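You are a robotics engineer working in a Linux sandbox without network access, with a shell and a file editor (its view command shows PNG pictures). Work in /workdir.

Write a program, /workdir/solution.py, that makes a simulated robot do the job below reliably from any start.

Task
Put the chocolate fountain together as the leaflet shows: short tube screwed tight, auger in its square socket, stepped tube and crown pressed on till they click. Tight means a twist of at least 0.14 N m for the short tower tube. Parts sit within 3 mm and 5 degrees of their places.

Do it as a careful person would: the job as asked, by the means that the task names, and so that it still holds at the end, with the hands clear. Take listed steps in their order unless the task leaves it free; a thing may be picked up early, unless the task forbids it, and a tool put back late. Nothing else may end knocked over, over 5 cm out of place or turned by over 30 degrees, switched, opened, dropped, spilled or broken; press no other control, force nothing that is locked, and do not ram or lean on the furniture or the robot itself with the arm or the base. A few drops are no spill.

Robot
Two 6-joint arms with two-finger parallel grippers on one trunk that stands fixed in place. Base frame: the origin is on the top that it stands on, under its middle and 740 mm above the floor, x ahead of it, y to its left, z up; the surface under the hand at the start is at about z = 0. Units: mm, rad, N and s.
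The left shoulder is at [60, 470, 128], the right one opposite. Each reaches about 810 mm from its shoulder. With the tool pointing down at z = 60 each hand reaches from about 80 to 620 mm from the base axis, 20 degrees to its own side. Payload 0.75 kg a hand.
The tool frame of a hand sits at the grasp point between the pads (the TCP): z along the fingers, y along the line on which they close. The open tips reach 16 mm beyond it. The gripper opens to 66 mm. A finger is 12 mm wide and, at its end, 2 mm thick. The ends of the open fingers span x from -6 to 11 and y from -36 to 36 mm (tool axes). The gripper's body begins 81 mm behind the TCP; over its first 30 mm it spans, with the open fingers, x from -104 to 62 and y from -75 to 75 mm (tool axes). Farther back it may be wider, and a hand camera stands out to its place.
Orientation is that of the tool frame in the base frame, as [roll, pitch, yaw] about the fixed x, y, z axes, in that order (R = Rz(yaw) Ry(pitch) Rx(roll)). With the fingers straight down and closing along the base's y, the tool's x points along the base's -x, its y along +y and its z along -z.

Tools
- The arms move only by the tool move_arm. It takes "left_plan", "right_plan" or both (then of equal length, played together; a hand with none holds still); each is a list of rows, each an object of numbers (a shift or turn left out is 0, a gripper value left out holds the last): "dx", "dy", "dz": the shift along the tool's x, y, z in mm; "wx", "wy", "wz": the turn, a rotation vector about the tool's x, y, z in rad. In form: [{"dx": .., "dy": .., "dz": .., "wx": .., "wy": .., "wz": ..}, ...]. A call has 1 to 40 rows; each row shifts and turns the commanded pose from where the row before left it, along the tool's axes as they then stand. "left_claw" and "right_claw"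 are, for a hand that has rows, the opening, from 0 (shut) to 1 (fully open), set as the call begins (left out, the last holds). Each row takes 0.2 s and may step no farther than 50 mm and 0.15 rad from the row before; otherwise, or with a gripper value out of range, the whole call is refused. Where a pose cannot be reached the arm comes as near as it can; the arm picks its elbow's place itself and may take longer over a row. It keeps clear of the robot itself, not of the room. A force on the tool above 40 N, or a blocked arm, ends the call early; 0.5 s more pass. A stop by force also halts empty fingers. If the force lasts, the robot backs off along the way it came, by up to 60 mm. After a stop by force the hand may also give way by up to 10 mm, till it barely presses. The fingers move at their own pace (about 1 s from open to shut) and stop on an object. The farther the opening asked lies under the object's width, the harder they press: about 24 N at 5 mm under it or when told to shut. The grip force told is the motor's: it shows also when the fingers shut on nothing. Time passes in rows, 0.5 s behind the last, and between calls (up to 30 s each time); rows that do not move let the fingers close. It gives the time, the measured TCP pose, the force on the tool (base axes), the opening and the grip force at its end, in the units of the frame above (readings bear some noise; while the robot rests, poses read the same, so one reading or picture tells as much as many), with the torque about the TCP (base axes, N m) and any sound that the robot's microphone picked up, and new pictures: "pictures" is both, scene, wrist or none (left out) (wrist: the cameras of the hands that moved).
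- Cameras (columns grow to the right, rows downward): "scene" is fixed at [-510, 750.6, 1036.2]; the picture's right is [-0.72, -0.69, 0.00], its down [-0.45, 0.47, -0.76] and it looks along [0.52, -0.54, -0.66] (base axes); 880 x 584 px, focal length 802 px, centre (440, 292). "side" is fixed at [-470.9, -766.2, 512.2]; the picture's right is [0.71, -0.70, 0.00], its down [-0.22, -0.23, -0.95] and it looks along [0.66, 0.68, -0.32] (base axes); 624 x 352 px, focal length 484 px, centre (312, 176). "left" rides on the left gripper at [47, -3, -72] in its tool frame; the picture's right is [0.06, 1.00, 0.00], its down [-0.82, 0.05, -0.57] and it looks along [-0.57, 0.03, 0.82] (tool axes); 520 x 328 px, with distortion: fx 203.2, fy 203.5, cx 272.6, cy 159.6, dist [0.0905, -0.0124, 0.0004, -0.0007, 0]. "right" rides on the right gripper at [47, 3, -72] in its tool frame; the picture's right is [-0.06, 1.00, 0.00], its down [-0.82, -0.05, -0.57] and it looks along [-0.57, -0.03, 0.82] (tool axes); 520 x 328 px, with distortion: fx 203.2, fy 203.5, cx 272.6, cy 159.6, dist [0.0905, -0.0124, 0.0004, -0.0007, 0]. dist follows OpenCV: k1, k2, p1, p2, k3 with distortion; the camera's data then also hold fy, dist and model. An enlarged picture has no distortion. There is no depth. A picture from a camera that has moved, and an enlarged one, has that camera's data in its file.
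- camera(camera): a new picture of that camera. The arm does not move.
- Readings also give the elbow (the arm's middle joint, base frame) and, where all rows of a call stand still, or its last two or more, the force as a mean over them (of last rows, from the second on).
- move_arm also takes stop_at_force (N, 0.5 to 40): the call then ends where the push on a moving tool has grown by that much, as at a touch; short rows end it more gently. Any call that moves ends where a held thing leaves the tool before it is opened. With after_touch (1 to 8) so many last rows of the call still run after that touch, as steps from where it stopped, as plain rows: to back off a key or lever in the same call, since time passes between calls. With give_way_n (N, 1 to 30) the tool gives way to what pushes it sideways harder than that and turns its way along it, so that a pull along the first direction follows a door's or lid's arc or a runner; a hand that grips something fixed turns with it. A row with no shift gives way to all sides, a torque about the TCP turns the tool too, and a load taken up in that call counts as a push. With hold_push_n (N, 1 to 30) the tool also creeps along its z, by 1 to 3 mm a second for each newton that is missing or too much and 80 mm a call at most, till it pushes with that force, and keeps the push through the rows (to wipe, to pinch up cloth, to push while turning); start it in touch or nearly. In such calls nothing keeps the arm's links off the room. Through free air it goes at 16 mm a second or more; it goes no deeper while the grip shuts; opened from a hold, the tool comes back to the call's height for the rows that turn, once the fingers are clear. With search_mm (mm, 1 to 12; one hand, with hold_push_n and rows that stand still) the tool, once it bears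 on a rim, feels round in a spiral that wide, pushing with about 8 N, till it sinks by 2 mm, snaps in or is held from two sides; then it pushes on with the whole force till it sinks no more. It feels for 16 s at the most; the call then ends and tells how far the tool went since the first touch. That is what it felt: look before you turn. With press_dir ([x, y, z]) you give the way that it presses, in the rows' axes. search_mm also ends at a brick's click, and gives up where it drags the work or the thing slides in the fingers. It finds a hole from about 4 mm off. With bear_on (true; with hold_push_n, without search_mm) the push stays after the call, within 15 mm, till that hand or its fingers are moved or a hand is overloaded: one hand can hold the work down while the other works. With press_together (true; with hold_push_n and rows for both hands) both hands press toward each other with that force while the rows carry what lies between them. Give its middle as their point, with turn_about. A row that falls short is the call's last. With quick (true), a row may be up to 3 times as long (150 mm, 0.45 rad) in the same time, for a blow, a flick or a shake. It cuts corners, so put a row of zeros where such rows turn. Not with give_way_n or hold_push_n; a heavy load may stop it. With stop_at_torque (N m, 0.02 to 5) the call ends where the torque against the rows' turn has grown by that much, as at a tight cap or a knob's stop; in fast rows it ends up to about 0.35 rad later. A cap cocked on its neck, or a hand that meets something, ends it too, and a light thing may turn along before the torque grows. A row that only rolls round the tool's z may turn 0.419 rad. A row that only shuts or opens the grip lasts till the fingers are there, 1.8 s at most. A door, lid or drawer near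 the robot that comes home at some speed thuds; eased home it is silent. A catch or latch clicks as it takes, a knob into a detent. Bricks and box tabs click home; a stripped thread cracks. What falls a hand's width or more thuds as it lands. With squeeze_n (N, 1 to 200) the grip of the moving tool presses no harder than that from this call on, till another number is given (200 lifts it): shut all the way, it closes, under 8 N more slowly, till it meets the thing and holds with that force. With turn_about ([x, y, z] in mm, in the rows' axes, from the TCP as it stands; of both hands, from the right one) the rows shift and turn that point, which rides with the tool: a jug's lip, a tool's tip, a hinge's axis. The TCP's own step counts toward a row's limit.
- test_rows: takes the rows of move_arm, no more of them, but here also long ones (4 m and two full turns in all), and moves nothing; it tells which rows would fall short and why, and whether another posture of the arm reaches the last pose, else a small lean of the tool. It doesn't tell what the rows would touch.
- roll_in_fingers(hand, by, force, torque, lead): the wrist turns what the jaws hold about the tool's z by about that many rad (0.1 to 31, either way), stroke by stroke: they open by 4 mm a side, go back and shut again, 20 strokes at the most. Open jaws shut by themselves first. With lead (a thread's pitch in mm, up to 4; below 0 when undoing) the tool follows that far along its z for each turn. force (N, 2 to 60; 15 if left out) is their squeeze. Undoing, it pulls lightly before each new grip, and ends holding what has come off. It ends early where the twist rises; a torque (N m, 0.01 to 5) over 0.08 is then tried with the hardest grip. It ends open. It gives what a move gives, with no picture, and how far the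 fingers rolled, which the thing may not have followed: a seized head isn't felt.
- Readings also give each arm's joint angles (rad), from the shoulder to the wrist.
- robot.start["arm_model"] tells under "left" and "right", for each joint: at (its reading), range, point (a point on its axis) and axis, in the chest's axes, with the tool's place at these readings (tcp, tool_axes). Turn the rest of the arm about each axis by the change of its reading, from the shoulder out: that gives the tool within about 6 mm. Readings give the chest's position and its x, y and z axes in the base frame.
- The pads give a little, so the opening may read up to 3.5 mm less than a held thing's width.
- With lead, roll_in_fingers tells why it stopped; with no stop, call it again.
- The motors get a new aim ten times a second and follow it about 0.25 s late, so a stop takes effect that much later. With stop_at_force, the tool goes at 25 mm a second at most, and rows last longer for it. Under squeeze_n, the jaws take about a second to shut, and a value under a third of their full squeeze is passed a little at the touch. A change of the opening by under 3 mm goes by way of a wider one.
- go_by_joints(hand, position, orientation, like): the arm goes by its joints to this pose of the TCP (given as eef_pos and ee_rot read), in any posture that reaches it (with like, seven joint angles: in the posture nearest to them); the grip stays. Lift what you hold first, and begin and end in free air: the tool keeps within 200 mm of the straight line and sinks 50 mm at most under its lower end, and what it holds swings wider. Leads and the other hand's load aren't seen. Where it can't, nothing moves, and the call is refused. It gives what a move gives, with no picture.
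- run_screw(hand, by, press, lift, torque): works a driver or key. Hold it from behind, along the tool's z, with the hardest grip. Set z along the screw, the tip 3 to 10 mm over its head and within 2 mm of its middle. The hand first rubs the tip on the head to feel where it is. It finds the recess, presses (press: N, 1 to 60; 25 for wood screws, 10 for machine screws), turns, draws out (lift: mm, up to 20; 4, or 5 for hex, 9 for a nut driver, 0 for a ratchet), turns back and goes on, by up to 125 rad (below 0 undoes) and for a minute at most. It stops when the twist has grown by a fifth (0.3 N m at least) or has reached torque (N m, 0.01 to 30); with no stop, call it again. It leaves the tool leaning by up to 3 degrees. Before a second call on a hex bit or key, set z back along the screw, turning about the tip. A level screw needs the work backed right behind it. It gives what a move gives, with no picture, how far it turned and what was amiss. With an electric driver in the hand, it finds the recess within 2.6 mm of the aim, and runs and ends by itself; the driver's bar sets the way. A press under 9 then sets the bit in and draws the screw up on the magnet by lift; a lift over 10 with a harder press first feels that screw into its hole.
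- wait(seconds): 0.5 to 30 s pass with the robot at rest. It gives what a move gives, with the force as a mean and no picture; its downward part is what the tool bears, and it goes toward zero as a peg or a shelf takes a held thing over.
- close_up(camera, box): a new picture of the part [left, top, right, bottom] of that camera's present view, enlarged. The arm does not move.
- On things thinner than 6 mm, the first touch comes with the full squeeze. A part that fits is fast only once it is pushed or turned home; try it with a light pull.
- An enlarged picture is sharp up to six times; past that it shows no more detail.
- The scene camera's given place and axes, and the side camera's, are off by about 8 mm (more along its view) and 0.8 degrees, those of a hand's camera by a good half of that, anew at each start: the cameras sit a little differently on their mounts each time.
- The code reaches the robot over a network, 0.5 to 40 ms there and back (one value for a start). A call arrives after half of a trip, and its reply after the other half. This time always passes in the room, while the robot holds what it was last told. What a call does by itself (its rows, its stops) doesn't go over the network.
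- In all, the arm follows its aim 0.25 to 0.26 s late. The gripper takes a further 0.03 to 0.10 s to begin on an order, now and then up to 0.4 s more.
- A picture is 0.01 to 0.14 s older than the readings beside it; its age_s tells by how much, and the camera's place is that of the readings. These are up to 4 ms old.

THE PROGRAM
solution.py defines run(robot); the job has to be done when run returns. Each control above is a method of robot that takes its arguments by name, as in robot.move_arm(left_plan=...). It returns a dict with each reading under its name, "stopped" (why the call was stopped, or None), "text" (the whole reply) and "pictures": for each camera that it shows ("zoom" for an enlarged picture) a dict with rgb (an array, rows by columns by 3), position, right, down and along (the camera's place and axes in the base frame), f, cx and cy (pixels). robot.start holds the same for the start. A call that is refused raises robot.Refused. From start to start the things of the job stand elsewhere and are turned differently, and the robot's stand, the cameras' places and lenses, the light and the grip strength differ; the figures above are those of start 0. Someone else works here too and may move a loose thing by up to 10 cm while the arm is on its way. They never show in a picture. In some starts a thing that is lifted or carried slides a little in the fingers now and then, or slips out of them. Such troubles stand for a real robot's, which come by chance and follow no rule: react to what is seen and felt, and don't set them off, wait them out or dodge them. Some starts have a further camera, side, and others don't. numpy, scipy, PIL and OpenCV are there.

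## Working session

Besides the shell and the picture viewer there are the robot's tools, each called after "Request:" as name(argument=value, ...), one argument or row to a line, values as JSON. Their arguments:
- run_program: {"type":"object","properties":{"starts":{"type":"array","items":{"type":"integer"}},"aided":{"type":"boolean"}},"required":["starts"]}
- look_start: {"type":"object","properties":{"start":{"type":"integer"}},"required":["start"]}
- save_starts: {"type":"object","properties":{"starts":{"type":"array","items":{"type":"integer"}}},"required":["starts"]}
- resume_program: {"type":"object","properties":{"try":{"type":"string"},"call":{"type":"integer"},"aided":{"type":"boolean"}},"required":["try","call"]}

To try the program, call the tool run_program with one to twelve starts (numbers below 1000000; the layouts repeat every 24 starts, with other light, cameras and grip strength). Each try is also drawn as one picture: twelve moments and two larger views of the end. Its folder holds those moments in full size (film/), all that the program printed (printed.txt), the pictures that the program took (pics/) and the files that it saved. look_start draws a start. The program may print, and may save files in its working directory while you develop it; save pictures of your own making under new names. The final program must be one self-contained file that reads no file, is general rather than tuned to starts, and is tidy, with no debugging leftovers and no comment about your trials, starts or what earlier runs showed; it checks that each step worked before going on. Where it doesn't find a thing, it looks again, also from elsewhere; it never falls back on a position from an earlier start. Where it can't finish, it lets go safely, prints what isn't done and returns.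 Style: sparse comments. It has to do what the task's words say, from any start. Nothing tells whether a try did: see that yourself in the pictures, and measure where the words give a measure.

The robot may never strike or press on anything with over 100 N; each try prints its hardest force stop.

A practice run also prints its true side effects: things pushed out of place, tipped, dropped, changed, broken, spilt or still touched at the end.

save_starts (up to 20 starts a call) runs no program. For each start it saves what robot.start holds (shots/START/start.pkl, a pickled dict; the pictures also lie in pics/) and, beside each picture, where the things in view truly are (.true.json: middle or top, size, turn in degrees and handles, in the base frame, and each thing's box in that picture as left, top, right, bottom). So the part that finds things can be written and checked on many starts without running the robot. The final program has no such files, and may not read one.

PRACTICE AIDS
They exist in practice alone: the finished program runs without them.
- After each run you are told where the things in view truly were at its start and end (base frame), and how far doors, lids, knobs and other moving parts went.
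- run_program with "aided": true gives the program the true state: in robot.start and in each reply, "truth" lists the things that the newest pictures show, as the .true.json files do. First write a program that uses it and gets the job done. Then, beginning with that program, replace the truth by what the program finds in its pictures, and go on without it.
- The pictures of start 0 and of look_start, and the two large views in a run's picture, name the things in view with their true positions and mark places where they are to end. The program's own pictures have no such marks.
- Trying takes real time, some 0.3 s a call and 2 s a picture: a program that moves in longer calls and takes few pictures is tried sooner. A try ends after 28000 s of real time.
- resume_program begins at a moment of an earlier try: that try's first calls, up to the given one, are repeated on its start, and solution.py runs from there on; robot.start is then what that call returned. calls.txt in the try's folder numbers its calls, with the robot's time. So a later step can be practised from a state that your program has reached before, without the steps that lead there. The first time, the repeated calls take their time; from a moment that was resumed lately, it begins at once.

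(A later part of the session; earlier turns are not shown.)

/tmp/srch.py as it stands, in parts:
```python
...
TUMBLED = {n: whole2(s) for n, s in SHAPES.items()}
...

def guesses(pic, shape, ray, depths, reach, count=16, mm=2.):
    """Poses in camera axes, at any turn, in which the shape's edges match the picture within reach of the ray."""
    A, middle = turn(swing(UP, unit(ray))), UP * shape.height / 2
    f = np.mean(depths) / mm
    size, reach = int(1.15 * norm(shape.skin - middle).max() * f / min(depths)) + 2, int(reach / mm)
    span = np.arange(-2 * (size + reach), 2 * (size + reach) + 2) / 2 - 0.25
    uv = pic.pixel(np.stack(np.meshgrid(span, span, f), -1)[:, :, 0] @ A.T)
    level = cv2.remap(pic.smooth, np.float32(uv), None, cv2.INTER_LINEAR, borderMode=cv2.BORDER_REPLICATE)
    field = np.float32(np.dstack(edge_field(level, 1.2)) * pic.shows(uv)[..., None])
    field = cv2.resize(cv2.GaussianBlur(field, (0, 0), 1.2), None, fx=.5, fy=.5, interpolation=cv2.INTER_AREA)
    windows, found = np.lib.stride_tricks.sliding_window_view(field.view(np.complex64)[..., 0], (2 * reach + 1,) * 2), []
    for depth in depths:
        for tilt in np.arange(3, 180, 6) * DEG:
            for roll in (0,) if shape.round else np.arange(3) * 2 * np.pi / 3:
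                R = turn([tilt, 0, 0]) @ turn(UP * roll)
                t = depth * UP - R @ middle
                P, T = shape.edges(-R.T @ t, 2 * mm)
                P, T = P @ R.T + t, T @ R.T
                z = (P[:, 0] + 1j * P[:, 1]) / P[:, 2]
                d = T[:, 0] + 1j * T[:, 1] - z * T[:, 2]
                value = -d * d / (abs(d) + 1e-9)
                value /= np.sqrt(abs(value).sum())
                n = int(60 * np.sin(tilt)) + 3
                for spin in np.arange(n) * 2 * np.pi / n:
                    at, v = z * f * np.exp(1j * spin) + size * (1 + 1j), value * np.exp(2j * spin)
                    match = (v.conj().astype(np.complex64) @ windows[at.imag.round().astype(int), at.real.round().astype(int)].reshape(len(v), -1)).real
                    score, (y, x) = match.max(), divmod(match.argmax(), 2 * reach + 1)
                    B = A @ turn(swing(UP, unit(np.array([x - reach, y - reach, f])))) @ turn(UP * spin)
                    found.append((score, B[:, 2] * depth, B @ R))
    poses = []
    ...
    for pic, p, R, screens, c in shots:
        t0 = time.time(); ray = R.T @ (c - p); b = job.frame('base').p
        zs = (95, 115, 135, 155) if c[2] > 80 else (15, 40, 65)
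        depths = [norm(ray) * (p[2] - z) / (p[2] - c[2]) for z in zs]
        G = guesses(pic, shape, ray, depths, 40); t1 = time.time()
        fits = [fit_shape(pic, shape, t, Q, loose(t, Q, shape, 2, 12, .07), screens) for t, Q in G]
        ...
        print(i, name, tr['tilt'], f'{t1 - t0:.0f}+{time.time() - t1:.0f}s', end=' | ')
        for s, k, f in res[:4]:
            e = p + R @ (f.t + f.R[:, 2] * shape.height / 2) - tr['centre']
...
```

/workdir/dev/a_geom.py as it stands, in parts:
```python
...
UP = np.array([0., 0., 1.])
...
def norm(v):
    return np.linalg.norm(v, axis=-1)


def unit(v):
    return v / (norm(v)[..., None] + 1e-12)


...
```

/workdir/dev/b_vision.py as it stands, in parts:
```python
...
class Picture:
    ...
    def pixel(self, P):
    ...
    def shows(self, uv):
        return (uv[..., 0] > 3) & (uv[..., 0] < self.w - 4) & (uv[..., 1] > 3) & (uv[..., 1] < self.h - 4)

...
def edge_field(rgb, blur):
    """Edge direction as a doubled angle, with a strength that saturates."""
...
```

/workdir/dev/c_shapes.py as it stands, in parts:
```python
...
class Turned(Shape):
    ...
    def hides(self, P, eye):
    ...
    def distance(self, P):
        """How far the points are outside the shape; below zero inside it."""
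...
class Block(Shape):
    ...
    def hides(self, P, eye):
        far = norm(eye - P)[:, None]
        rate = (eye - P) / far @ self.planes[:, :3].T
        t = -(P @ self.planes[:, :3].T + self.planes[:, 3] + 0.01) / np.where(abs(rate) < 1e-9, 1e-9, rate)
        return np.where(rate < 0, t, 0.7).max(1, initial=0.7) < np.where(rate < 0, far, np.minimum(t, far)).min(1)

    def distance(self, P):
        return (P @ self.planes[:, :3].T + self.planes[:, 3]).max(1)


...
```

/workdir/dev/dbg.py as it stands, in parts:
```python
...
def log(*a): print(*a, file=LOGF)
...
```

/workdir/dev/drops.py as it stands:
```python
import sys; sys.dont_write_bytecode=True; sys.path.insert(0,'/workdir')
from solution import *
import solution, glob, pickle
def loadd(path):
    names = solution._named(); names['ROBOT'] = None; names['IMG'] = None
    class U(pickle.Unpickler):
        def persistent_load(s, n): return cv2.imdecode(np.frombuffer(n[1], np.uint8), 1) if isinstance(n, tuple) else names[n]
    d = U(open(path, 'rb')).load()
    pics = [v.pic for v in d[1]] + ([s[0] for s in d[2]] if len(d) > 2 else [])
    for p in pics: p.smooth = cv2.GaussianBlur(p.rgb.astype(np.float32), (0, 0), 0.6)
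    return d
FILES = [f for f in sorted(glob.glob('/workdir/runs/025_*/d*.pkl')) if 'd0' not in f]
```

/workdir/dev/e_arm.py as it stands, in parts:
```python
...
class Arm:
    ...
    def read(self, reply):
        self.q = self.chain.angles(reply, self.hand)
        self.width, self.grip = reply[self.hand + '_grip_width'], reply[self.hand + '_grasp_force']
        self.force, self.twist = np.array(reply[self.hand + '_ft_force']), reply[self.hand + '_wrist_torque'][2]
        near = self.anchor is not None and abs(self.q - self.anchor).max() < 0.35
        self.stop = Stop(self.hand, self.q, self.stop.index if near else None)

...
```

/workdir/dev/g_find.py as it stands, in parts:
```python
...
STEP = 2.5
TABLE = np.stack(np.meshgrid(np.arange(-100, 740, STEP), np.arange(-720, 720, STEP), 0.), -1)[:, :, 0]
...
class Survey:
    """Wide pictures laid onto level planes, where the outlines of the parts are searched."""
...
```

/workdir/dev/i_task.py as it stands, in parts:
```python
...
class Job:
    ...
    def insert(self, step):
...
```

View /tmp/s4.png

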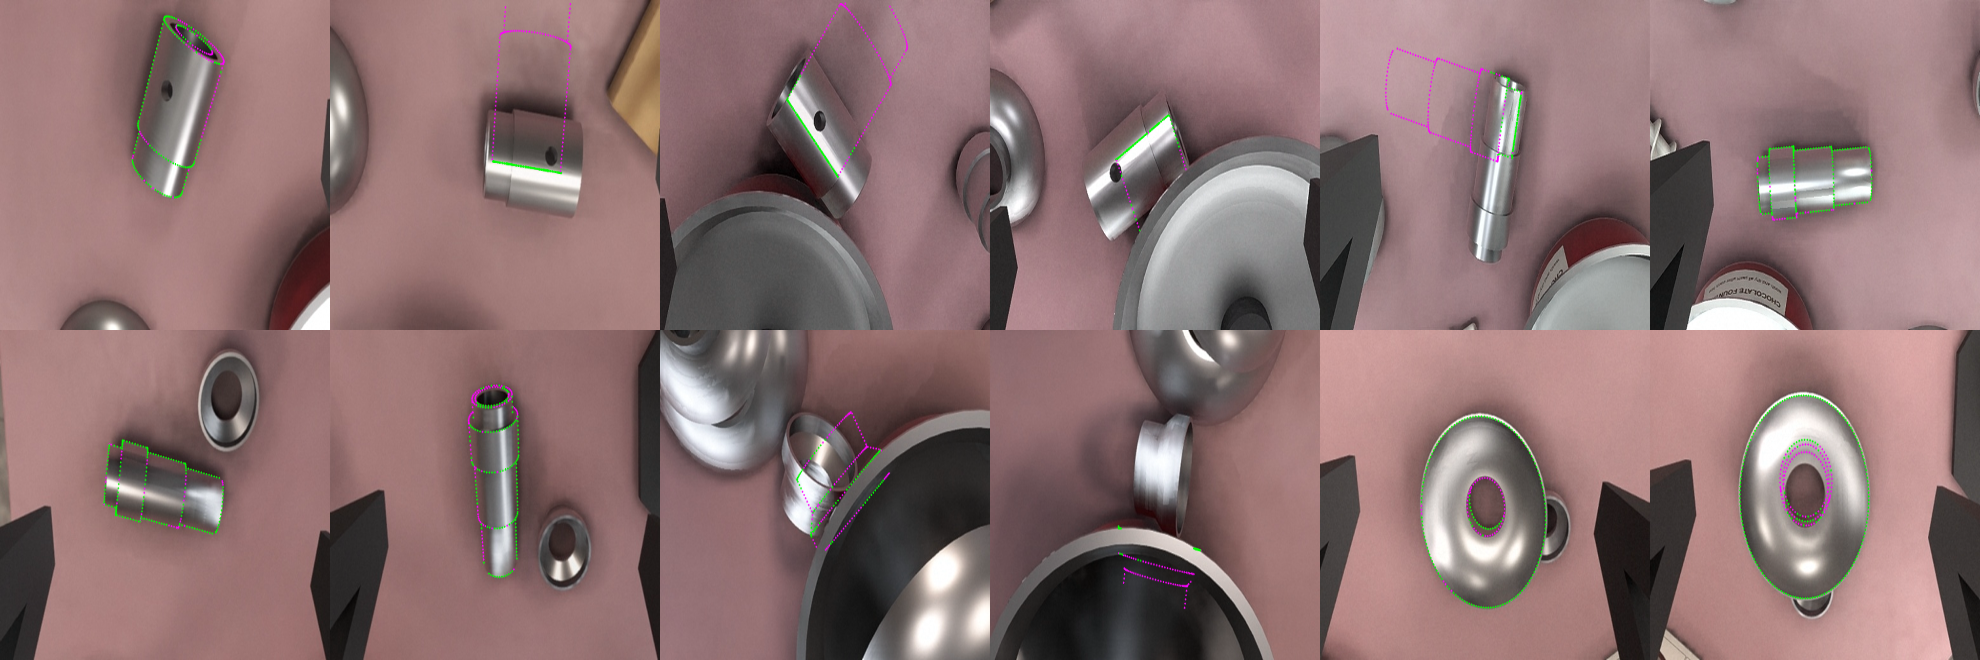

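```bash
cd /workdir/dev; python3 - <<'E'
s=open('/tmp/srch.py').read()
s=s.replace("def guesses(pic, shape, ray, depths, reach, count=16, mm=2.):","""import os
CH = float(os.environ.get('CH', 3)); BL = float(os.environ.get('BL', 1.2)); PW = float(os.environ.get('PW', .5))
class Tumbled(Turned):
    def edges(self, eye, gap):
        P, T = super().edges(eye, gap / 3)
        D = unit(P - eye)
        keep = np.diff(np.cumsum(norm(np.cross(D, T))) // 3, prepend=0) > 0
        return P[keep], T[keep]
for n, t in list(TUMBLED.items()):
    if isinstance(t, Turned): TUMBLED[n] = Tumbled(t.section, t.rings, t.sides)
def guesses(pic, shape, ray, depths, reach, screens, count=16, mm=2.):""")
s=s.replace("""    field = np.float32(np.dstack(edge_field(level, 1.2)) * pic.shows(uv)[..., None])
    field = cv2.resize(cv2.GaussianBlur(field, (0, 0), 1.2), None, fx=.5, fy=.5, interpolation=cv2.INTER_AREA)
""","""    field = np.dstack(edge_field(level, 1.2)) + np.dstack(edge_field(CH * 300 * level / (level.sum(2, keepdims=True) + 60), 1.2)) * (CH > 0)
    free = pic.shows(uv)
    P = (np.stack(np.meshgrid(span[::3], span[::3], f), -1)[:, :, 0] @ A.T).reshape(-1, 3) * np.mean(depths) / f
    hid = np.zeros(len(P), bool); known = np.zeros(free.shape, np.uint8)
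    for other, t2, R2 in screens:
        hid |= other.hides((P - t2) @ R2, -R2.T @ t2)
        Q = (other.edges(-R2.T @ t2, 2)[0] @ R2.T + t2) @ A
        for x, y in 2 * (Q[:, :2] / np.maximum(Q[:, 2:], 1) * f - span[0]): 
            if abs(x) + abs(y) < 1e4: cv2.circle(known, (round(x), round(y)), 3, 1, -1)
    n = len(span[::3]); hid = cv2.dilate(cv2.resize(np.uint8(hid.reshape(n, n)), free.shape), np.ones((5, 5)))
    field = np.float32(field * (free & (hid == 0) & (known == 0))[..., None])
    field = cv2.resize(cv2.GaussianBlur(field, (0, 0), BL), None, fx=.5, fy=.5, interpolation=cv2.INTER_AREA)
""")
s=s.replace("guesses(pic, shape, ray, depths, 40)","guesses(pic, shape, ray, depths, 40, screens)")
s=s.replace("value /= np.sqrt(abs(value).sum())","value = value / (abs(value) + 1e-9) / len(value) ** PW if shape.round else value / abs(value).sum() ** PW")
s=s.replace("        for s, k, f in res[:4]:","""        good = [k for k, f in enumerate(fits) if f and norm(p + R @ (f.t + f.R[:, 2] * shape.height / 2) - tr['centre']) < 11 and abs(np.degrees(np.arccos((R @ f.R)[2, 2])) - tr['tilt']) < 4]
        print('OK ' if res and res[0][1] in good else 'BAD', good[:3], end=' | ')
        for s, k, f in ([r for r in res if r[1] in good][:1] + [r for r in res if r[1] not in good][:1]):""")
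open('/tmp/srch.py','w').write(s)
E
export OMP_NUM_THREADS=1 OPENBLAS_NUM_THREADS=1; (timeout 560 python3 /tmp/srch.py 4 17 0 1 3 6 8 9 10 > /tmp/o1.txt 2>&1 &) ; timeout 560 python3 /tmp/srch.py 11 12 14 18 19 20 21 22 25; sleep 5; cat /tmp/o1.txt
```

```text
11 middle tier 13 3+3s | OK  [6] | #6 s81 q0.67 e3 t12 | #4 s21 q0.26 e28 t58 | 
11 middle tier 13 3+3s | OK  [15] | #15 s87 q0.64 e3 t12 | #10 s21 q0.36 e61 t59 | 
12 small tier 0 2+3s | OK  [0, 1, 2] | #1 s118 q0.71 e3 t0 | #3 s56 q0.42 e9 t30 | 
12 small tier 0 2+3s | OK  [0, 1, 2] | #14 s120 q0.70 e3 t0 | #12 s47 q0.37 e10 t24 | 
14 stepped tube 94 2+4s | BAD [] | #7 s22 q0.25 e72 t97 | 
14 stepped tube 94 2+3s | OK  [0] | #0 s73 q0.57 e2 t94 | #9 s20 q0.25 e68 t113 | 
18 large tier 59 2+3s | OK  [0, 7] | #0 s78 q0.56 e5 t59 | #2 s39 q0.34 e5 t54 | 
18 large tier 59 2+2s | OK  [0] | #0 s31 q0.35 e4 t59 | #9 s18 q0.27 e14 t78 | 
19 stepped tube 0 2+2s | OK  [0, 7] | #7 s109 q0.63 e5 t0 | #3 s41 q0.35 e34 t12 | 
19 stepped tube 0 2+2s | OK  [1, 2] | #1 s88 q0.53 e5 t0 | #3 s30 q0.30 e26 t11 | 
20 crown 0 2+2s | OK  [0, 1, 3] | #5 s141 q0.67 e4 t1 | #8 s82 q0.48 e9 t31 | 
20 crown 0 2+2s | OK  [0, 1, 3] | #0 s128 q0.63 e4 t0 | #2 s62 q0.40 e2 t22 | 
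21 large tier 27 2+2s | OK  [3] | #3 s54 q0.56 e2 t27 | #15 s19 q0.28 e47 t95 | 
21 large tier 27 2+2s | OK  [2, 8] | #2 s73 q0.56 e2 t27 | #15 s32 q0.63 e43 t150 | 
22 stepped tube 94 2+3s | OK  [3, 8] | #8 s59 q0.51 e4 t94 | #1 s8 q0.19 e38 t21 | 
22 stepped tube 94 2+3s | OK  [0, 1, 8] | #8 s45 q0.37 e3 t94 | #11 s15 q0.22 e42 t89 | 
25 crown 75 2+3s | BAD [] | #1 s15 q0.22 e9 t14 | 
25 crown 75 2+3s | BAD [] | #7 s13 q0.23 e9 t106 | 
4 short tube 90 3+4s | OK  [0, 1, 6] | #0 s45 q0.39 e2 t90 | #8 s22 q0.27 e30 t101 | 
4 short tube 90 2+5s | OK  [9] | #9 s83 q0.58 e3 t90 | #15 s34 q0.34 e39 t110 | 
17 short tube 90 2+4s | BAD [] | #0 s40 q0.43 e40 t104 | 
17 short tube 90 2+3s | BAD [] | #5 s40 q0.42 e42 t77 | 
0 large tier 180 2+2s | OK  [1, 6, 8] | #1 s67 q0.64 e4 t180 | #0 s47 q0.45 e6 t160 | 
0 large tier 180 2+2s | OK  [2, 8] | #2 s70 q0.65 e4 t179 | #15 s47 q0.46 e6 t161 | 
1 stepped tube 0 3+3s | OK  [2, 15] | #2 s90 q0.53 e6 t0 | #0 s50 q0.40 e17 t2 | 
1 stepped tube 0 2+2s | OK  [1] | #1 s107 q0.62 e5 t0 | #10 s40 q0.33 e11 t47 | 
3 small tier 22 2+2s | OK  [0, 1, 9] | #11 s110 q0.74 e5 t22 | #2 s41 q0.32 e49 t22 | 
6 large tier 8 2+3s | OK  [0, 1, 5] | #10 s94 q0.60 e4 t8 | #8 s37 q0.30 e36 t18 | 
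6 large tier 8 2+2s | OK  [0] | #0 s100 q0.63 e4 t8 | #9 s42 q0.36 e12 t2 | 
8 small tier 20 2+2s | OK  [0, 1, 2] | #2 s99 q0.67 e3 t20 | #6 s47 q0.43 e20 t65 | 
9 large tier 171 2+2s | OK  [3, 7, 9] | #3 s50 q0.52 e7 t170 | #0 s41 q0.41 e7 t160 | 
9 large tier 171 2+2s | OK  [0, 6, 7] | #0 s57 q0.55 e8 t169 | #4 s46 q0.47 e8 t167 | 
10 stepped tube 94 2+3s | OK  [0] | #0 s65 q0.48 e3 t93 | #2 s42 q0.37 e11 t79 | 
10 stepped tube 94 2+3s | OK  [0] | #0 s58 q0.54 e3 t94 | #13 s37 q0.34 e5 t106 | 
```

```bash
cd /workdir/dev; cat > /tmp/t1.py <<'E'
import sys; sys.path.insert(0,'/workdir/dev')
from drops import *
rows=[]
for i in (17, 14, 25):
    job, views, shots, name, tr, at = loadd(FILES[i]); row=[]
    for pic, p, R, screens, c in shots:
        im = pic.smooth; h=300
        f1 = np.hypot(*edge_field(im, 1.8)); ch = 300*im/(im.sum(2,keepdims=True)+60); f2 = np.hypot(*edge_field(ch*3, 1.8))
        for x in (pic.rgb[...,::-1], np.dstack([f1*255]*3), np.dstack([f2*255]*3)): row.append(cv2.resize(np.uint8(x), (h,h)))
    rows.append(np.hstack(row)); print(pic.rgb.shape, pic.f)
cv2.imwrite('/tmp/f.png', np.vstack(rows))
job, views, shots, name, tr, at = loadd(FILES[25])
cv2.imwrite('/tmp/c.png', np.hstack([cv2.resize(s[0].rgb[60:-60,60:-60,::-1], (700,700), interpolation=cv2.INTER_CUBIC) for s in shots]))
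E
python3 /tmp/t1.py
```

```text
(327, 520, 3) [690.9 690.9]
(327, 520, 3) [650.5 650.5]
(327, 520, 3) [785.4 785.4]
```

View /tmp/f.png

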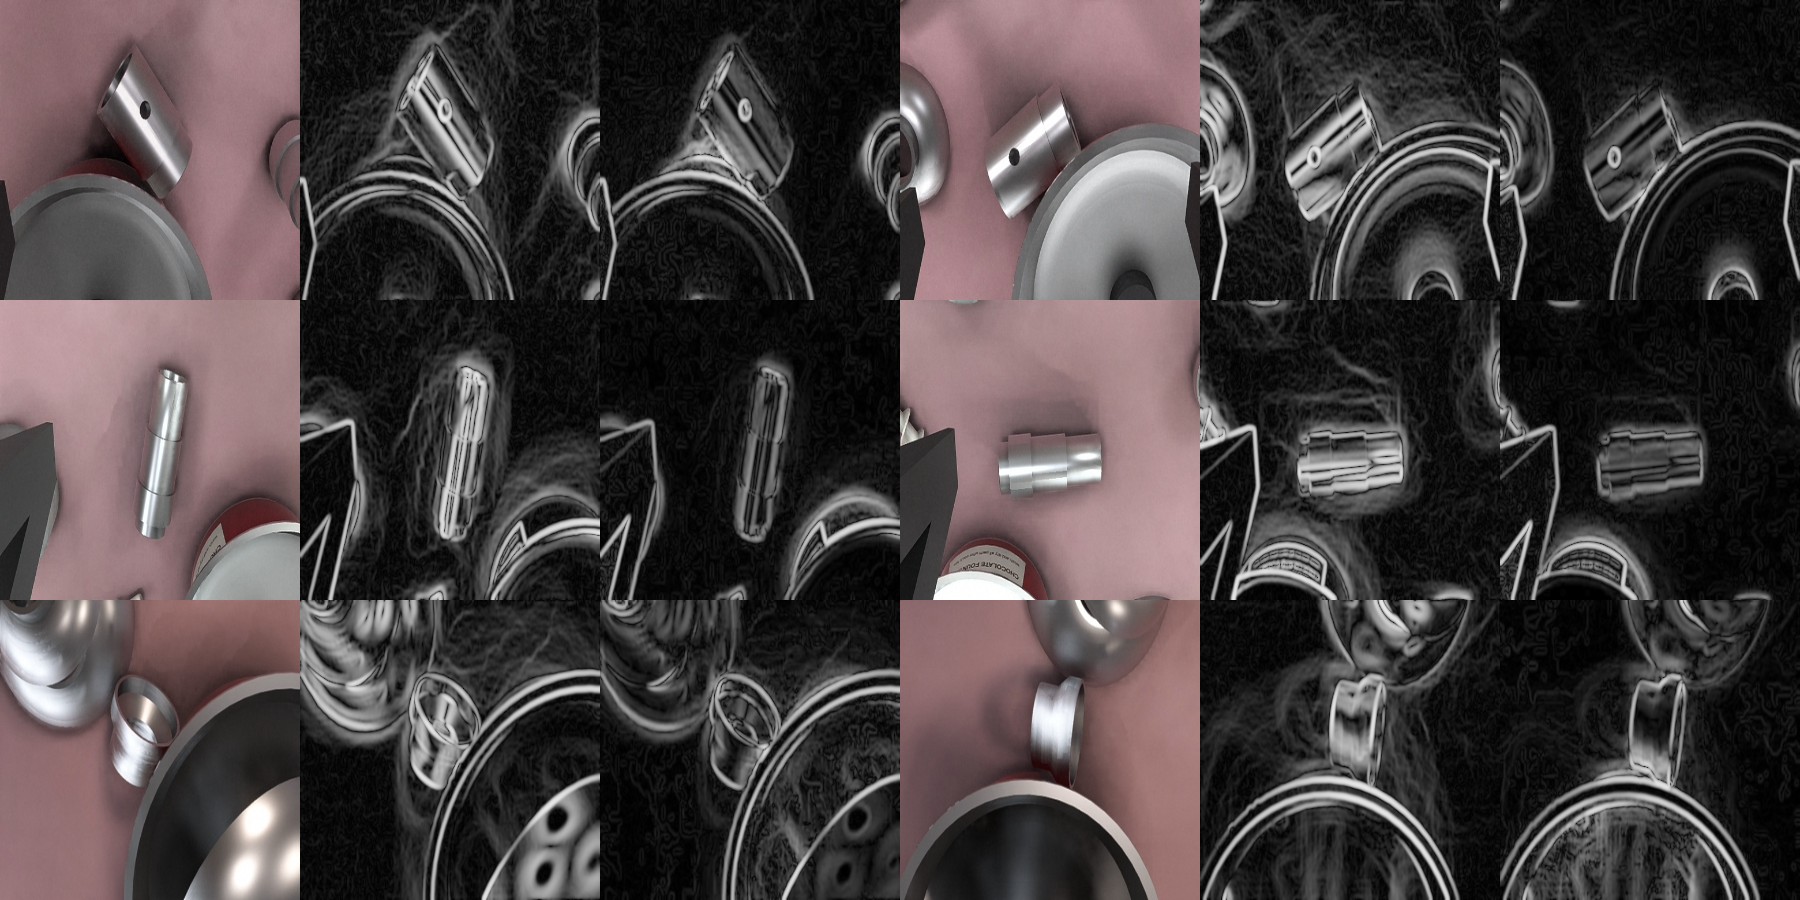

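View /tmp/c.png

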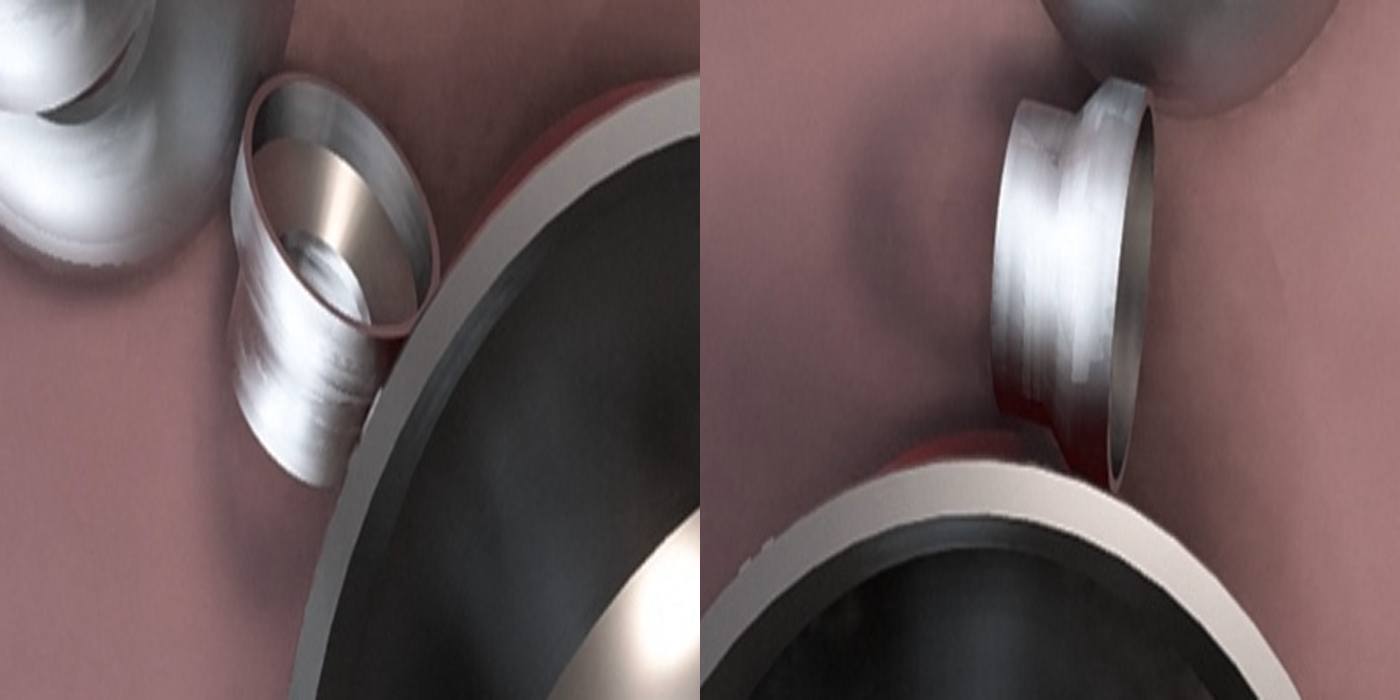

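```bash
cd /workdir/dev; python3 - <<'E'
s=open('/tmp/srch.py').read()
s=s.replace("        t0 = time.time(); ray","        screens = [q for q in screens if not (isinstance(q[0], Turned) and len(q[0].section) == 4 and tuple(q[0].section[3]) == (0, 60))]\n        t0 = time.time(); ray")
s=s.replace("count=16","count=int(os.environ.get('N', 40))")
s=s.replace("""    field = np.dstack(edge_field(level, 1.2)) + np.dstack(edge_field(CH * 300 * level / (level.sum(2, keepdims=True) + 60), 1.2)) * (CH > 0)""",
"""    lg = np.log(level + 20); tint = (lg - lg.mean(2, keepdims=True)) * CH * 100
    field = float(os.environ.get('G', 1)) * np.dstack(edge_field(level, 1.2)) + np.dstack(edge_field(tint, 1.2))""")
open('/tmp/srch.py','w').write(s)
E
export OMP_NUM_THREADS=1 OPENBLAS_NUM_THREADS=1; (for o in "G=1 CH=3" "G=0 CH=3"; do echo $o; env $o python3 /tmp/srch.py 4 17 14 25 22 11 21; done > /tmp/o1.txt 2>&1 &) ;for o in "G=1 CH=3 BL=0.7" "G=0.5 CH=5 BL=.8 PW=.7"; do echo $o; env $o python3 /tmp/srch.py 4 17 14 25 22 11 21; done; sleep 8; cat /tmp/o1.txt
```

```text
G=1 CH=3 BL=0.7
4 short tube 90 2+10s | OK  [0, 14] | #0 s45 q0.39 e2 t90 | #18 s37 q0.35 e7 t82 | 
4 short tube 90 2+9s | OK  [3] | #3 s83 q0.58 e3 t90 | #24 s41 q0.39 e62 t110 | 
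17 short tube 90 2+10s | OK  [9] | #9 s71 q0.53 e5 t89 | #8 s42 q0.53 e39 t76 | 
17 short tube 90 2+8s | BAD [] | #12 s42 q0.36 e53 t108 | 
14 stepped tube 94 2+10s | BAD [] | #6 s23 q0.25 e72 t97 | 
14 stepped tube 94 2+9s | OK  [0, 16, 20] | #0 s73 q0.57 e2 t94 | #8 s30 q0.30 e63 t114 | 
25 crown 75 2+7s | OK  [1, 27, 39] | #27 s89 q0.57 e2 t75 | #11 s36 q0.31 e26 t43 | 
25 crown 75 2+10s | BAD [] | #16 s38 q0.37 e17 t84 | 
22 stepped tube 94 2+9s | OK  [1] | #1 s59 q0.51 e4 t94 | #3 s19 q0.24 e13 t100 | 
22 stepped tube 94 2+9s | OK  [1, 3, 15] | #1 s45 q0.37 e4 t94 | #2 s20 q0.23 e10 t88 | 
11 middle tier 13 3+5s | OK  [6, 27, 39] | #39 s82 q0.66 e3 t12 | #25 s36 q0.34 e18 t19 | 
11 middle tier 13 2+6s | OK  [22, 36] | #22 s87 q0.64 e3 t12 | #8 s27 q0.61 e37 t141 | 
21 large tier 27 2+6s | OK  [16] | #16 s54 q0.55 e2 t27 | #6 s18 q0.38 e43 t153 | 
21 large tier 27 3+5s | OK  [5, 9] | #5 s73 q0.56 e2 t27 | #21 s32 q0.63 e43 t150 | 
G=0.5 CH=5 BL=.8 PW=.7
4 short tube 90 2+10s | OK  [0, 4, 15] | #4 s45 q0.39 e7 t89 | #9 s37 q0.35 e7 t82 | 
4 short tube 90 2+12s | OK  [0, 3] | #3 s83 q0.58 e3 t90 | #38 s36 q0.36 e50 t110 | 
17 short tube 90 2+9s | OK  [1] | #1 s70 q0.53 e5 t89 | #10 s39 q0.48 e38 t76 | 
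17 short tube 90 2+8s | BAD [] | #29 s58 q0.49 e6 t86 | 
14 stepped tube 94 2+9s | BAD [] | #32 s34 q0.35 e13 t109 | 
14 stepped tube 94 2+9s | OK  [0, 15, 17] | #0 s72 q0.57 e2 t94 | #35 s33 q0.30 e45 t100 | 
25 crown 75 2+7s | OK  [0, 6, 27] | #27 s89 q0.57 e2 t75 | #11 s36 q0.30 e26 t43 | 
25 crown 75 2+10s | BAD [] | #6 s38 q0.37 e17 t84 | 
22 stepped tube 94 2+9s | OK  [1, 4, 20] | #1 s59 q0.51 e4 t94 | #7 s13 q0.21 e58 t67 | 
22 stepped tube 94 2+9s | OK  [3, 6, 14] | #3 s44 q0.37 e4 t94 | #2 s25 q0.25 e9 t88 | 
11 middle tier 13 3+6s | OK  [15, 27, 37] | #27 s81 q0.66 e3 t12 | #7 s25 q0.60 e34 t123 | 
11 middle tier 13 2+7s | BAD [] | #4 s27 q0.61 e37 t141 | 
21 large tier 27 3+7s | OK  [20] | #20 s54 q0.56 e2 t27 | #1 s18 q0.38 e43 t153 | 
21 large tier 27 3+7s | OK  [7, 18] | #7 s74 q0.56 e2 t27 | #12 s32 q0.63 e43 t152 | 
G=1 CH=3
4 short tube 90 2+9s | OK  [0, 6, 18] | #6 s45 q0.39 e2 t90 | #22 s36 q0.35 e7 t82 | 
4 short tube 90 2+9s | OK  [4, 12] | #4 s83 q0.58 e3 t90 | #25 s41 q0.39 e62 t110 | 
17 short tube 90 2+10s | OK  [11] | #11 s70 q0.53 e5 t89 | #7 s40 q0.51 e39 t76 | 
17 short tube 90 2+8s | BAD [] | #12 s42 q0.36 e53 t108 | 
14 stepped tube 94 2+9s | BAD [] | #13 s33 q0.32 e2 t78 | 
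14 stepped tube 94 2+9s | OK  [0, 16, 18] | #0 s73 q0.57 e2 t94 | #2 s21 q0.26 e57 t114 | 
25 crown 75 2+7s | OK  [3] | #3 s88 q0.57 e2 t75 | #22 s36 q0.30 e26 t43 | 
25 crown 75 2+10s | BAD [] | #0 s13 q0.20 e35 t177 | 
22 stepped tube 94 2+9s | OK  [2, 7] | #2 s59 q0.51 e4 t94 | #12 s12 q0.21 e58 t67 | 
22 stepped tube 94 2+9s | OK  [1, 4, 19] | #1 s45 q0.37 e7 t96 | #3 s16 q0.22 e10 t88 | 
11 middle tier 13 2+6s | OK  [7, 26, 27] | #7 s80 q0.67 e3 t12 | #13 s25 q0.60 e34 t123 | 
11 middle tier 13 2+6s | OK  [21] | #21 s87 q0.64 e3 t12 | #14 s27 q0.61 e37 t141 | 
21 large tier 27 2+6s | OK  [18] | #18 s54 q0.56 e2 t27 | #7 s18 q0.38 e42 t154 | 
21 large tier 27 2+5s | OK  [4, 10] | #4 s52 q0.43 e4 t28 | #25 s32 q0.63 e43 t150 | 
G=0 CH=3
4 short tube 90 2+9s | OK  [1, 9, 34] | #1 s45 q0.39 e4 t87 | #8 s30 q0.31 e25 t101 | 
4 short tube 90 2+10s | OK  [1, 8] | #8 s83 q0.58 e3 t90 | #0 s33 q0.40 e6 t100 | 
17 short tube 90 2+11s | OK  [1, 16] | #1 s70 q0.53 e5 t89 | #27 s22 q0.28 e20 t110 | 
17 short tube 90 2+9s | BAD [] | #15 s58 q0.50 e6 t86 | 
14 stepped tube 94 2+9s | BAD [] | #34 s24 q0.25 e72 t97 | 
14 stepped tube 94 2+9s | OK  [4, 18, 23] | #4 s72 q0.57 e2 t94 | #25 s29 q0.30 e64 t114 | 
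25 crown 75 2+8s | OK  [0, 6, 17] | #6 s89 q0.57 e2 t75 | #29 s27 q0.28 e16 t90 | 
25 crown 75 2+9s | OK  [3] | #3 s56 q0.47 e2 t75 | #25 s19 q0.26 e27 t79 | 
22 stepped tube 94 2+9s | OK  [1, 4, 5] | #1 s59 q0.51 e4 t94 | #28 s32 q0.29 e4 t84 | 
22 stepped tube 94 2+9s | OK  [6, 21] | #21 s44 q0.37 e4 t94 | #2 s24 q0.25 e10 t88 | 
11 middle tier 13 2+6s | OK  [28, 31] | #31 s82 q0.68 e3 t12 | #17 s27 q0.62 e34 t123 | 
11 middle tier 13 2+8s | BAD [] | #11 s27 q0.61 e37 t141 | 
21 large tier 27 3+8s | OK  [36] | #36 s53 q0.54 e2 t27 | #3 s19 q0.28 e46 t94 | 
21 large tier 27 3+8s | OK  [13] | #13 s73 q0.56 e2 t27 | #15 s32 q0.63 e43 t152 | 
```

```bash
cd /workdir; ls shots | tr '\n' ' '; ls runs | tr '\n' ' '; python3 - <<'E'
import cv2, glob, numpy as np
fs = sorted(glob.glob('/workdir/shots/*/pics/*scene.png'))[:20]
ims=[cv2.resize(cv2.imread(f),(380,252),interpolation=cv2.INTER_AREA) for f in fs]
while len(ims)%5: ims.append(ims[0]*0)
cv2.imwrite('/tmp/m.png', np.vstack([np.hstack(ims[k:k+5]) for k in range(0,len(ims),5)]))
E
```

```text
0 1 10 11 2 3 4 5 6 7 8 9 002_start0 003_start9 004_start0 004_start9 005_start0 006_start0 007_start0 007_start5 008_start1 008_start11 008_start3 008_start6 008_start7 008_start8 008_start9 009_start0 010_start0 011_start0 012_start0 013_start0 014_start0 014_start1 015_start1 016_start1 017_start1 018_start1 019_start1 020_start0 020_start2 021_start3 021_start4 022_start10 022_start11 022_start3 022_start5 022_start6 022_start7 022_start8 022_start9 023_start7 024_start7 025_start1 025_start10 025_start2 025_start24 025_start27 025_start4 
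```

View /tmp/m.png

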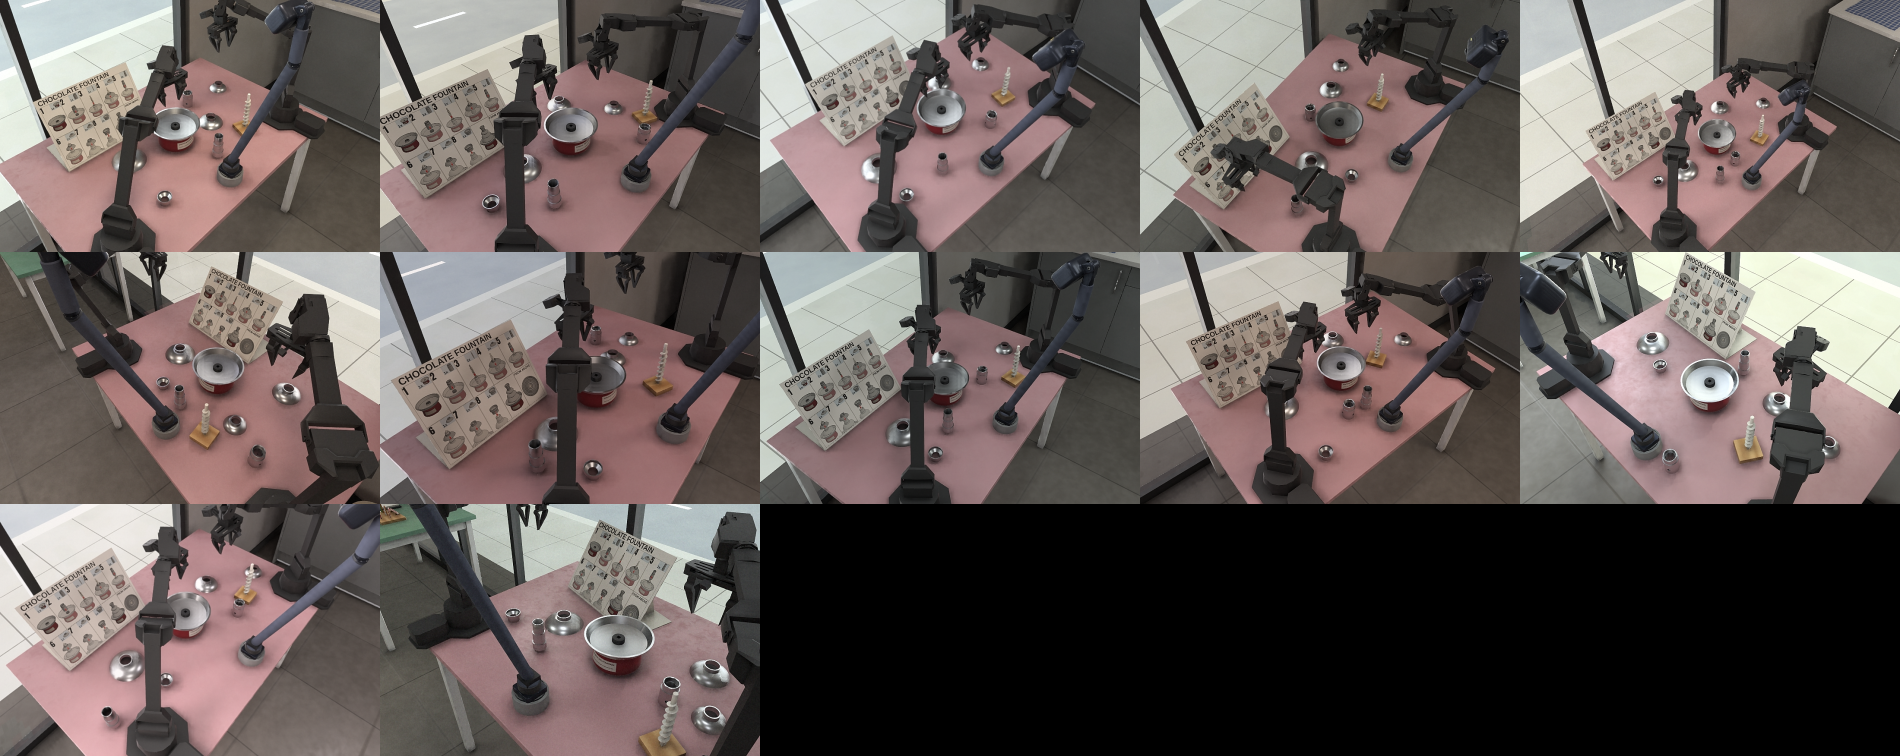

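```bash
cd /workdir/dev; cat > /tmp/t2.py <<'E'
import sys; sys.path.insert(0,'/workdir/dev')
from drops import *
def tint(rgb):
    level = np.log(rgb + 20); return level - level.mean(-1, keepdims=True)
def level(view, c, z):
    uv = view.pic.pixel((TABLE[::4, ::4] + [1.5 * STEP, 1.5 * STEP, z] - c.p) @ c.R)
    uv = cv2.resize(np.float32(uv), TABLE.shape[1::-1])
    return cv2.remap(view.pic.smooth, uv, None, cv2.INTER_LINEAR, borderMode=cv2.BORDER_REPLICATE)
def strays(self, solids):
    bare, near = 0, norm(TABLE - [280, 0, 0]) < 330
    for view, c in self.views:
        t, sure = tint(level(view, c, 15)), view.worth > 0.3
        if (sure & near).sum() > 1000:
            table = np.median(t[sure & near], 0)
            bare = np.maximum(bare, sure * np.clip(2 - 4 * norm(t - table) / norm(table), 0, 1))
    top = cv2.fillConvexPoly(np.zeros(near.shape, np.uint8), cv2.convexHull(cv2.findNonZero(cv2.erode(np.uint8(bare > 0.9), np.ones((9, 9))))), 1)
    heat = (1 - bare) * top * (self.worth > 0.8)
    P = TABLE[heat > 0]
    heat[heat > 0] *= np.min([shape.distance((P + z * UP - p) @ R) for shape, p, R in solids for z in (5, 30)], 0) > 8
    return bare, cv2.GaussianBlur(np.float32(heat), (0, 0), 7)
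ims=[]
for i, f in enumerate(FILES):
    job, views, shots, name, tr, at = loadd(f)
    if tr['centre'][2] > 80: continue
    solids = [q for q in job.cell.solids()]
    bare, heat = strays(Survey(job.model, views), solids)
    a, b = np.nonzero((heat == maximum_filter(heat, 41)) & (heat > 0.03)); k = np.argsort(-heat[a, b])
    print(i, name, tr['tilt'], [(round(float(heat[a[j], b[j]]), 2), round(float(norm((TABLE[a[j], b[j]] - tr['centre'])[:2])))) for j in k[:7]])
    im = np.uint8(np.dstack([bare * 160, bare * 160, np.maximum(bare * 160, heat * 400).clip(0, 255)])); cv2.circle(im, (int((tr['centre'][0] + 100) / STEP), int((tr['centre'][1] + 720) / STEP)), 30, (0, 255, 0)); ims.append(cv2.resize(im, None, fx=.55, fy=.55))
while len(ims)%10: ims.append(ims[0]*0)
cv2.imwrite('/tmp/m.png', np.vstack([np.hstack(ims[k:k+10]) for k in range(0,len(ims),10)]))
E
python3 /tmp/t2.py
```

```text
0 large tier 180 [(0.97, 51), (0.84, 316), (0.71, 644), (0.58, 376), (0.44, 252), (0.34, 506), (0.33, 137)]
2 middle tier 180 [(0.88, 668), (0.83, 711), (0.72, 709), (0.69, 536), (0.62, 560), (0.57, 203), (0.51, 31)]
4 short tube 90 [(0.98, 608), (0.95, 647), (0.75, 279), (0.55, 383), (0.51, 176), (0.37, 469), (0.26, 605)]
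5 auger 90 [(0.98, 563), (0.95, 606), (0.76, 320), (0.54, 436), (0.5, 130), (0.4, 517), (0.38, 68)]
7 middle tier 180 [(0.91, 510), (0.83, 35), (0.76, 462), (0.52, 558), (0.46, 441), (0.4, 658), (0.39, 579)]
9 large tier 171 [(0.9, 45), (0.76, 904), (0.67, 895), (0.58, 654), (0.3, 607), (0.29, 444), (0.25, 213)]
10 stepped tube 94 [(0.75, 701), (0.68, 700), (0.58, 468), (0.55, 284), (0.54, 8), (0.36, 270), (0.27, 420)]
12 small tier 0 [(0.74, 467), (0.68, 14), (0.68, 447), (0.58, 338), (0.57, 528), (0.38, 110), (0.2, 590)]
13 auger 90 [(0.99, 330), (0.98, 439), (0.43, 433), (0.35, 36), (0.27, 624), (0.26, 335), (0.24, 647)]
14 stepped tube 94 [(0.99, 521), (0.98, 638), (0.97, 235), (0.65, 33), (0.47, 263), (0.29, 327), (0.26, 434)]
15 middle tier 0 [(0.99, 390), (0.98, 463), (0.97, 448), (0.94, 23), (0.53, 553), (0.37, 650), (0.3, 210)]
16 small tier 0 [(0.99, 490), (0.98, 549), (0.97, 444), (0.56, 438), (0.55, 24), (0.45, 605), (0.3, 127)]
17 short tube 90 [(0.97, 603), (0.88, 442), (0.53, 263), (0.48, 378), (0.33, 21), (0.33, 292), (0.13, 385)]
18 large tier 59 [(0.97, 488), (0.58, 88), (0.43, 40), (0.42, 337), (0.42, 249), (0.33, 413), (0.15, 108)]
19 stepped tube 0 [(0.97, 518), (0.55, 352), (0.39, 251), (0.33, 386), (0.14, 211), (0.14, 359), (0.12, 87)]
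20 crown 0 [(0.97, 353), (0.92, 629), (0.52, 488), (0.51, 316), (0.38, 377), (0.15, 443), (0.15, 135)]
22 stepped tube 94 [(0.85, 545), (0.84, 82), (0.74, 876), (0.37, 39), (0.23, 574), (0.18, 229), (0.13, 177)]
23 middle tier 0 [(0.85, 387), (0.73, 397), (0.73, 29), (0.71, 578), (0.13, 447), (0.11, 234), (0.11, 711)]
24 small tier 28 [(0.8, 367), (0.76, 352), (0.55, 596), (0.21, 291), (0.14, 362), (0.14, 112), (0.12, 471)]
25 crown 75 [(0.85, 407), (0.73, 477), (0.71, 509), (0.32, 13), (0.11, 128), (0.11, 168), (0.11, 631)]
```

View /tmp/m.png

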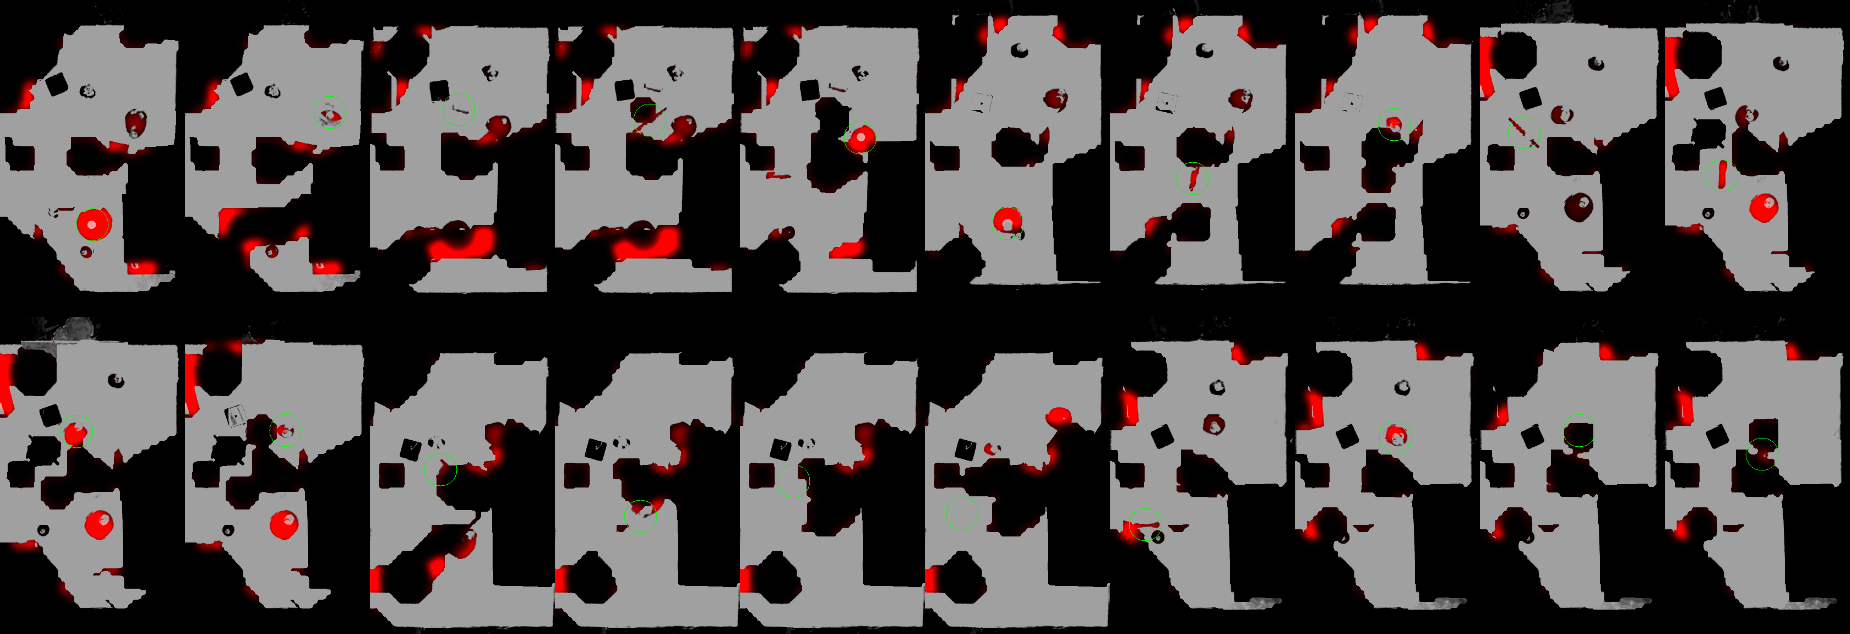

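```bash
cd /workdir/dev; python3 - <<'E'
s=open('/tmp/t2.py').read()
a=s.index("def strays"); b=s.index("ims=[]")
s=s[:a]+'''def strays(self, solids):
    total, weight, grid = 0, 0.3, TABLE[2::4, 2::4].reshape(-1, 3) + 10 * UP
    for view, c in self.views:
        hidden = np.any([shape.hides((grid - p) @ R, (c.p - p) @ R) for shape, p, R in solids], 0).reshape(TABLE[2::4, 2::4].shape[:2])
        worth = view.worth * cv2.resize(cv2.erode(np.float32(~hidden), np.ones((3, 3))), TABLE.shape[1::-1])
        field = np.array(edge_field(level(view, c, 10), 0.7)); field *= (norm(field.T).T > 0.3) * worth
        blur = lambda a: cv2.GaussianBlur(a, (0, 0), 7)
        total = total + blur(np.hypot(*field)) - np.hypot(*map(blur, field)); weight = weight + blur(worth)
    return np.clip(weight / 3, 0, 1), total / weight * 5
'''+s[b:]
open('/tmp/t2.py','w').write(s)
E
time python3 /tmp/t2.py
```

```text
0 large tier 180 [(1.69, 125), (1.51, 50), (0.81, 894), (0.76, 408), (0.73, 274), (0.7, 999), (0.6, 312)]
2 middle tier 180 [(1.44, 684), (0.98, 16), (0.79, 330), (0.76, 704), (0.7, 707), (0.68, 768), (0.56, 216)]
4 short tube 90 [(0.94, 29), (0.87, 835), (0.86, 842), (0.82, 887), (0.75, 432), (0.6, 864), (0.59, 542)]
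5 auger 90 [(1.19, 151), (0.87, 798), (0.83, 835), (0.81, 55), (0.74, 480), (0.73, 799), (0.59, 390)]
7 middle tier 180 [(1.46, 34), (1.12, 274), (1.1, 459), (0.87, 719), (0.86, 659), (0.84, 728), (0.73, 359)]
9 large tier 171 [(1.28, 30), (1.21, 56), (0.9, 432), (0.59, 290), (0.47, 281), (0.46, 960), (0.44, 959)]
10 stepped tube 94 [(1.59, 41), (0.85, 586), (0.65, 55), (0.5, 763), (0.5, 755), (0.48, 487), (0.48, 298)]
12 small tier 0 [(1.9, 5), (0.86, 775), (0.71, 515), (0.53, 540), (0.48, 433), (0.46, 725), (0.46, 509)]
13 auger 90 [(1.04, 772), (1.0, 29), (0.91, 397), (0.7, 504), (0.64, 438), (0.58, 726), (0.54, 477)]
14 stepped tube 94 [(1.66, 194), (1.38, 57), (1.03, 570), (0.94, 462), (0.78, 701), (0.74, 262), (0.62, 790)]
15 middle tier 0 [(1.64, 400), (1.61, 39), (1.0, 818), (0.98, 231), (0.85, 551), (0.78, 434), (0.61, 553)]
16 small tier 0 [(2.1, 1), (1.66, 401), (1.04, 813), (0.8, 471), (0.71, 597), (0.65, 455), (0.51, 451)]
17 short tube 90 [(1.17, 334), (0.91, 761), (0.87, 650), (0.79, 531), (0.79, 541), (0.7, 28), (0.62, 557)]
18 large tier 59 [(0.91, 538), (0.8, 772), (0.79, 437), (0.7, 52), (0.7, 757), (0.64, 754), (0.61, 612)]
19 stepped tube 0 [(0.91, 735), (0.79, 450), (0.77, 747), (0.72, 599), (0.67, 632), (0.6, 826), (0.52, 676)]
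20 crown 0 [(1.74, 342), (1.47, 643), (1.27, 17), (0.92, 896), (0.91, 639), (0.81, 757), (0.79, 286)]
22 stepped tube 94 [(1.33, 57), (0.78, 496), (0.76, 983), (0.73, 618), (0.65, 845), (0.58, 403), (0.57, 872)]
23 middle tier 0 [(2.01, 27), (0.8, 793), (0.77, 485), (0.73, 823), (0.64, 495), (0.57, 892), (0.55, 406)]
24 small tier 28 [(0.76, 822), (0.75, 851), (0.73, 470), (0.64, 401), (0.6, 467), (0.58, 915), (0.57, 607)]
25 crown 75 [(0.81, 715), (0.78, 552), (0.74, 748), (0.64, 556), (0.6, 455), (0.57, 816), (0.48, 407)]
real	0m36.953s
user	0m36.959s
sys	0m0.583s
```

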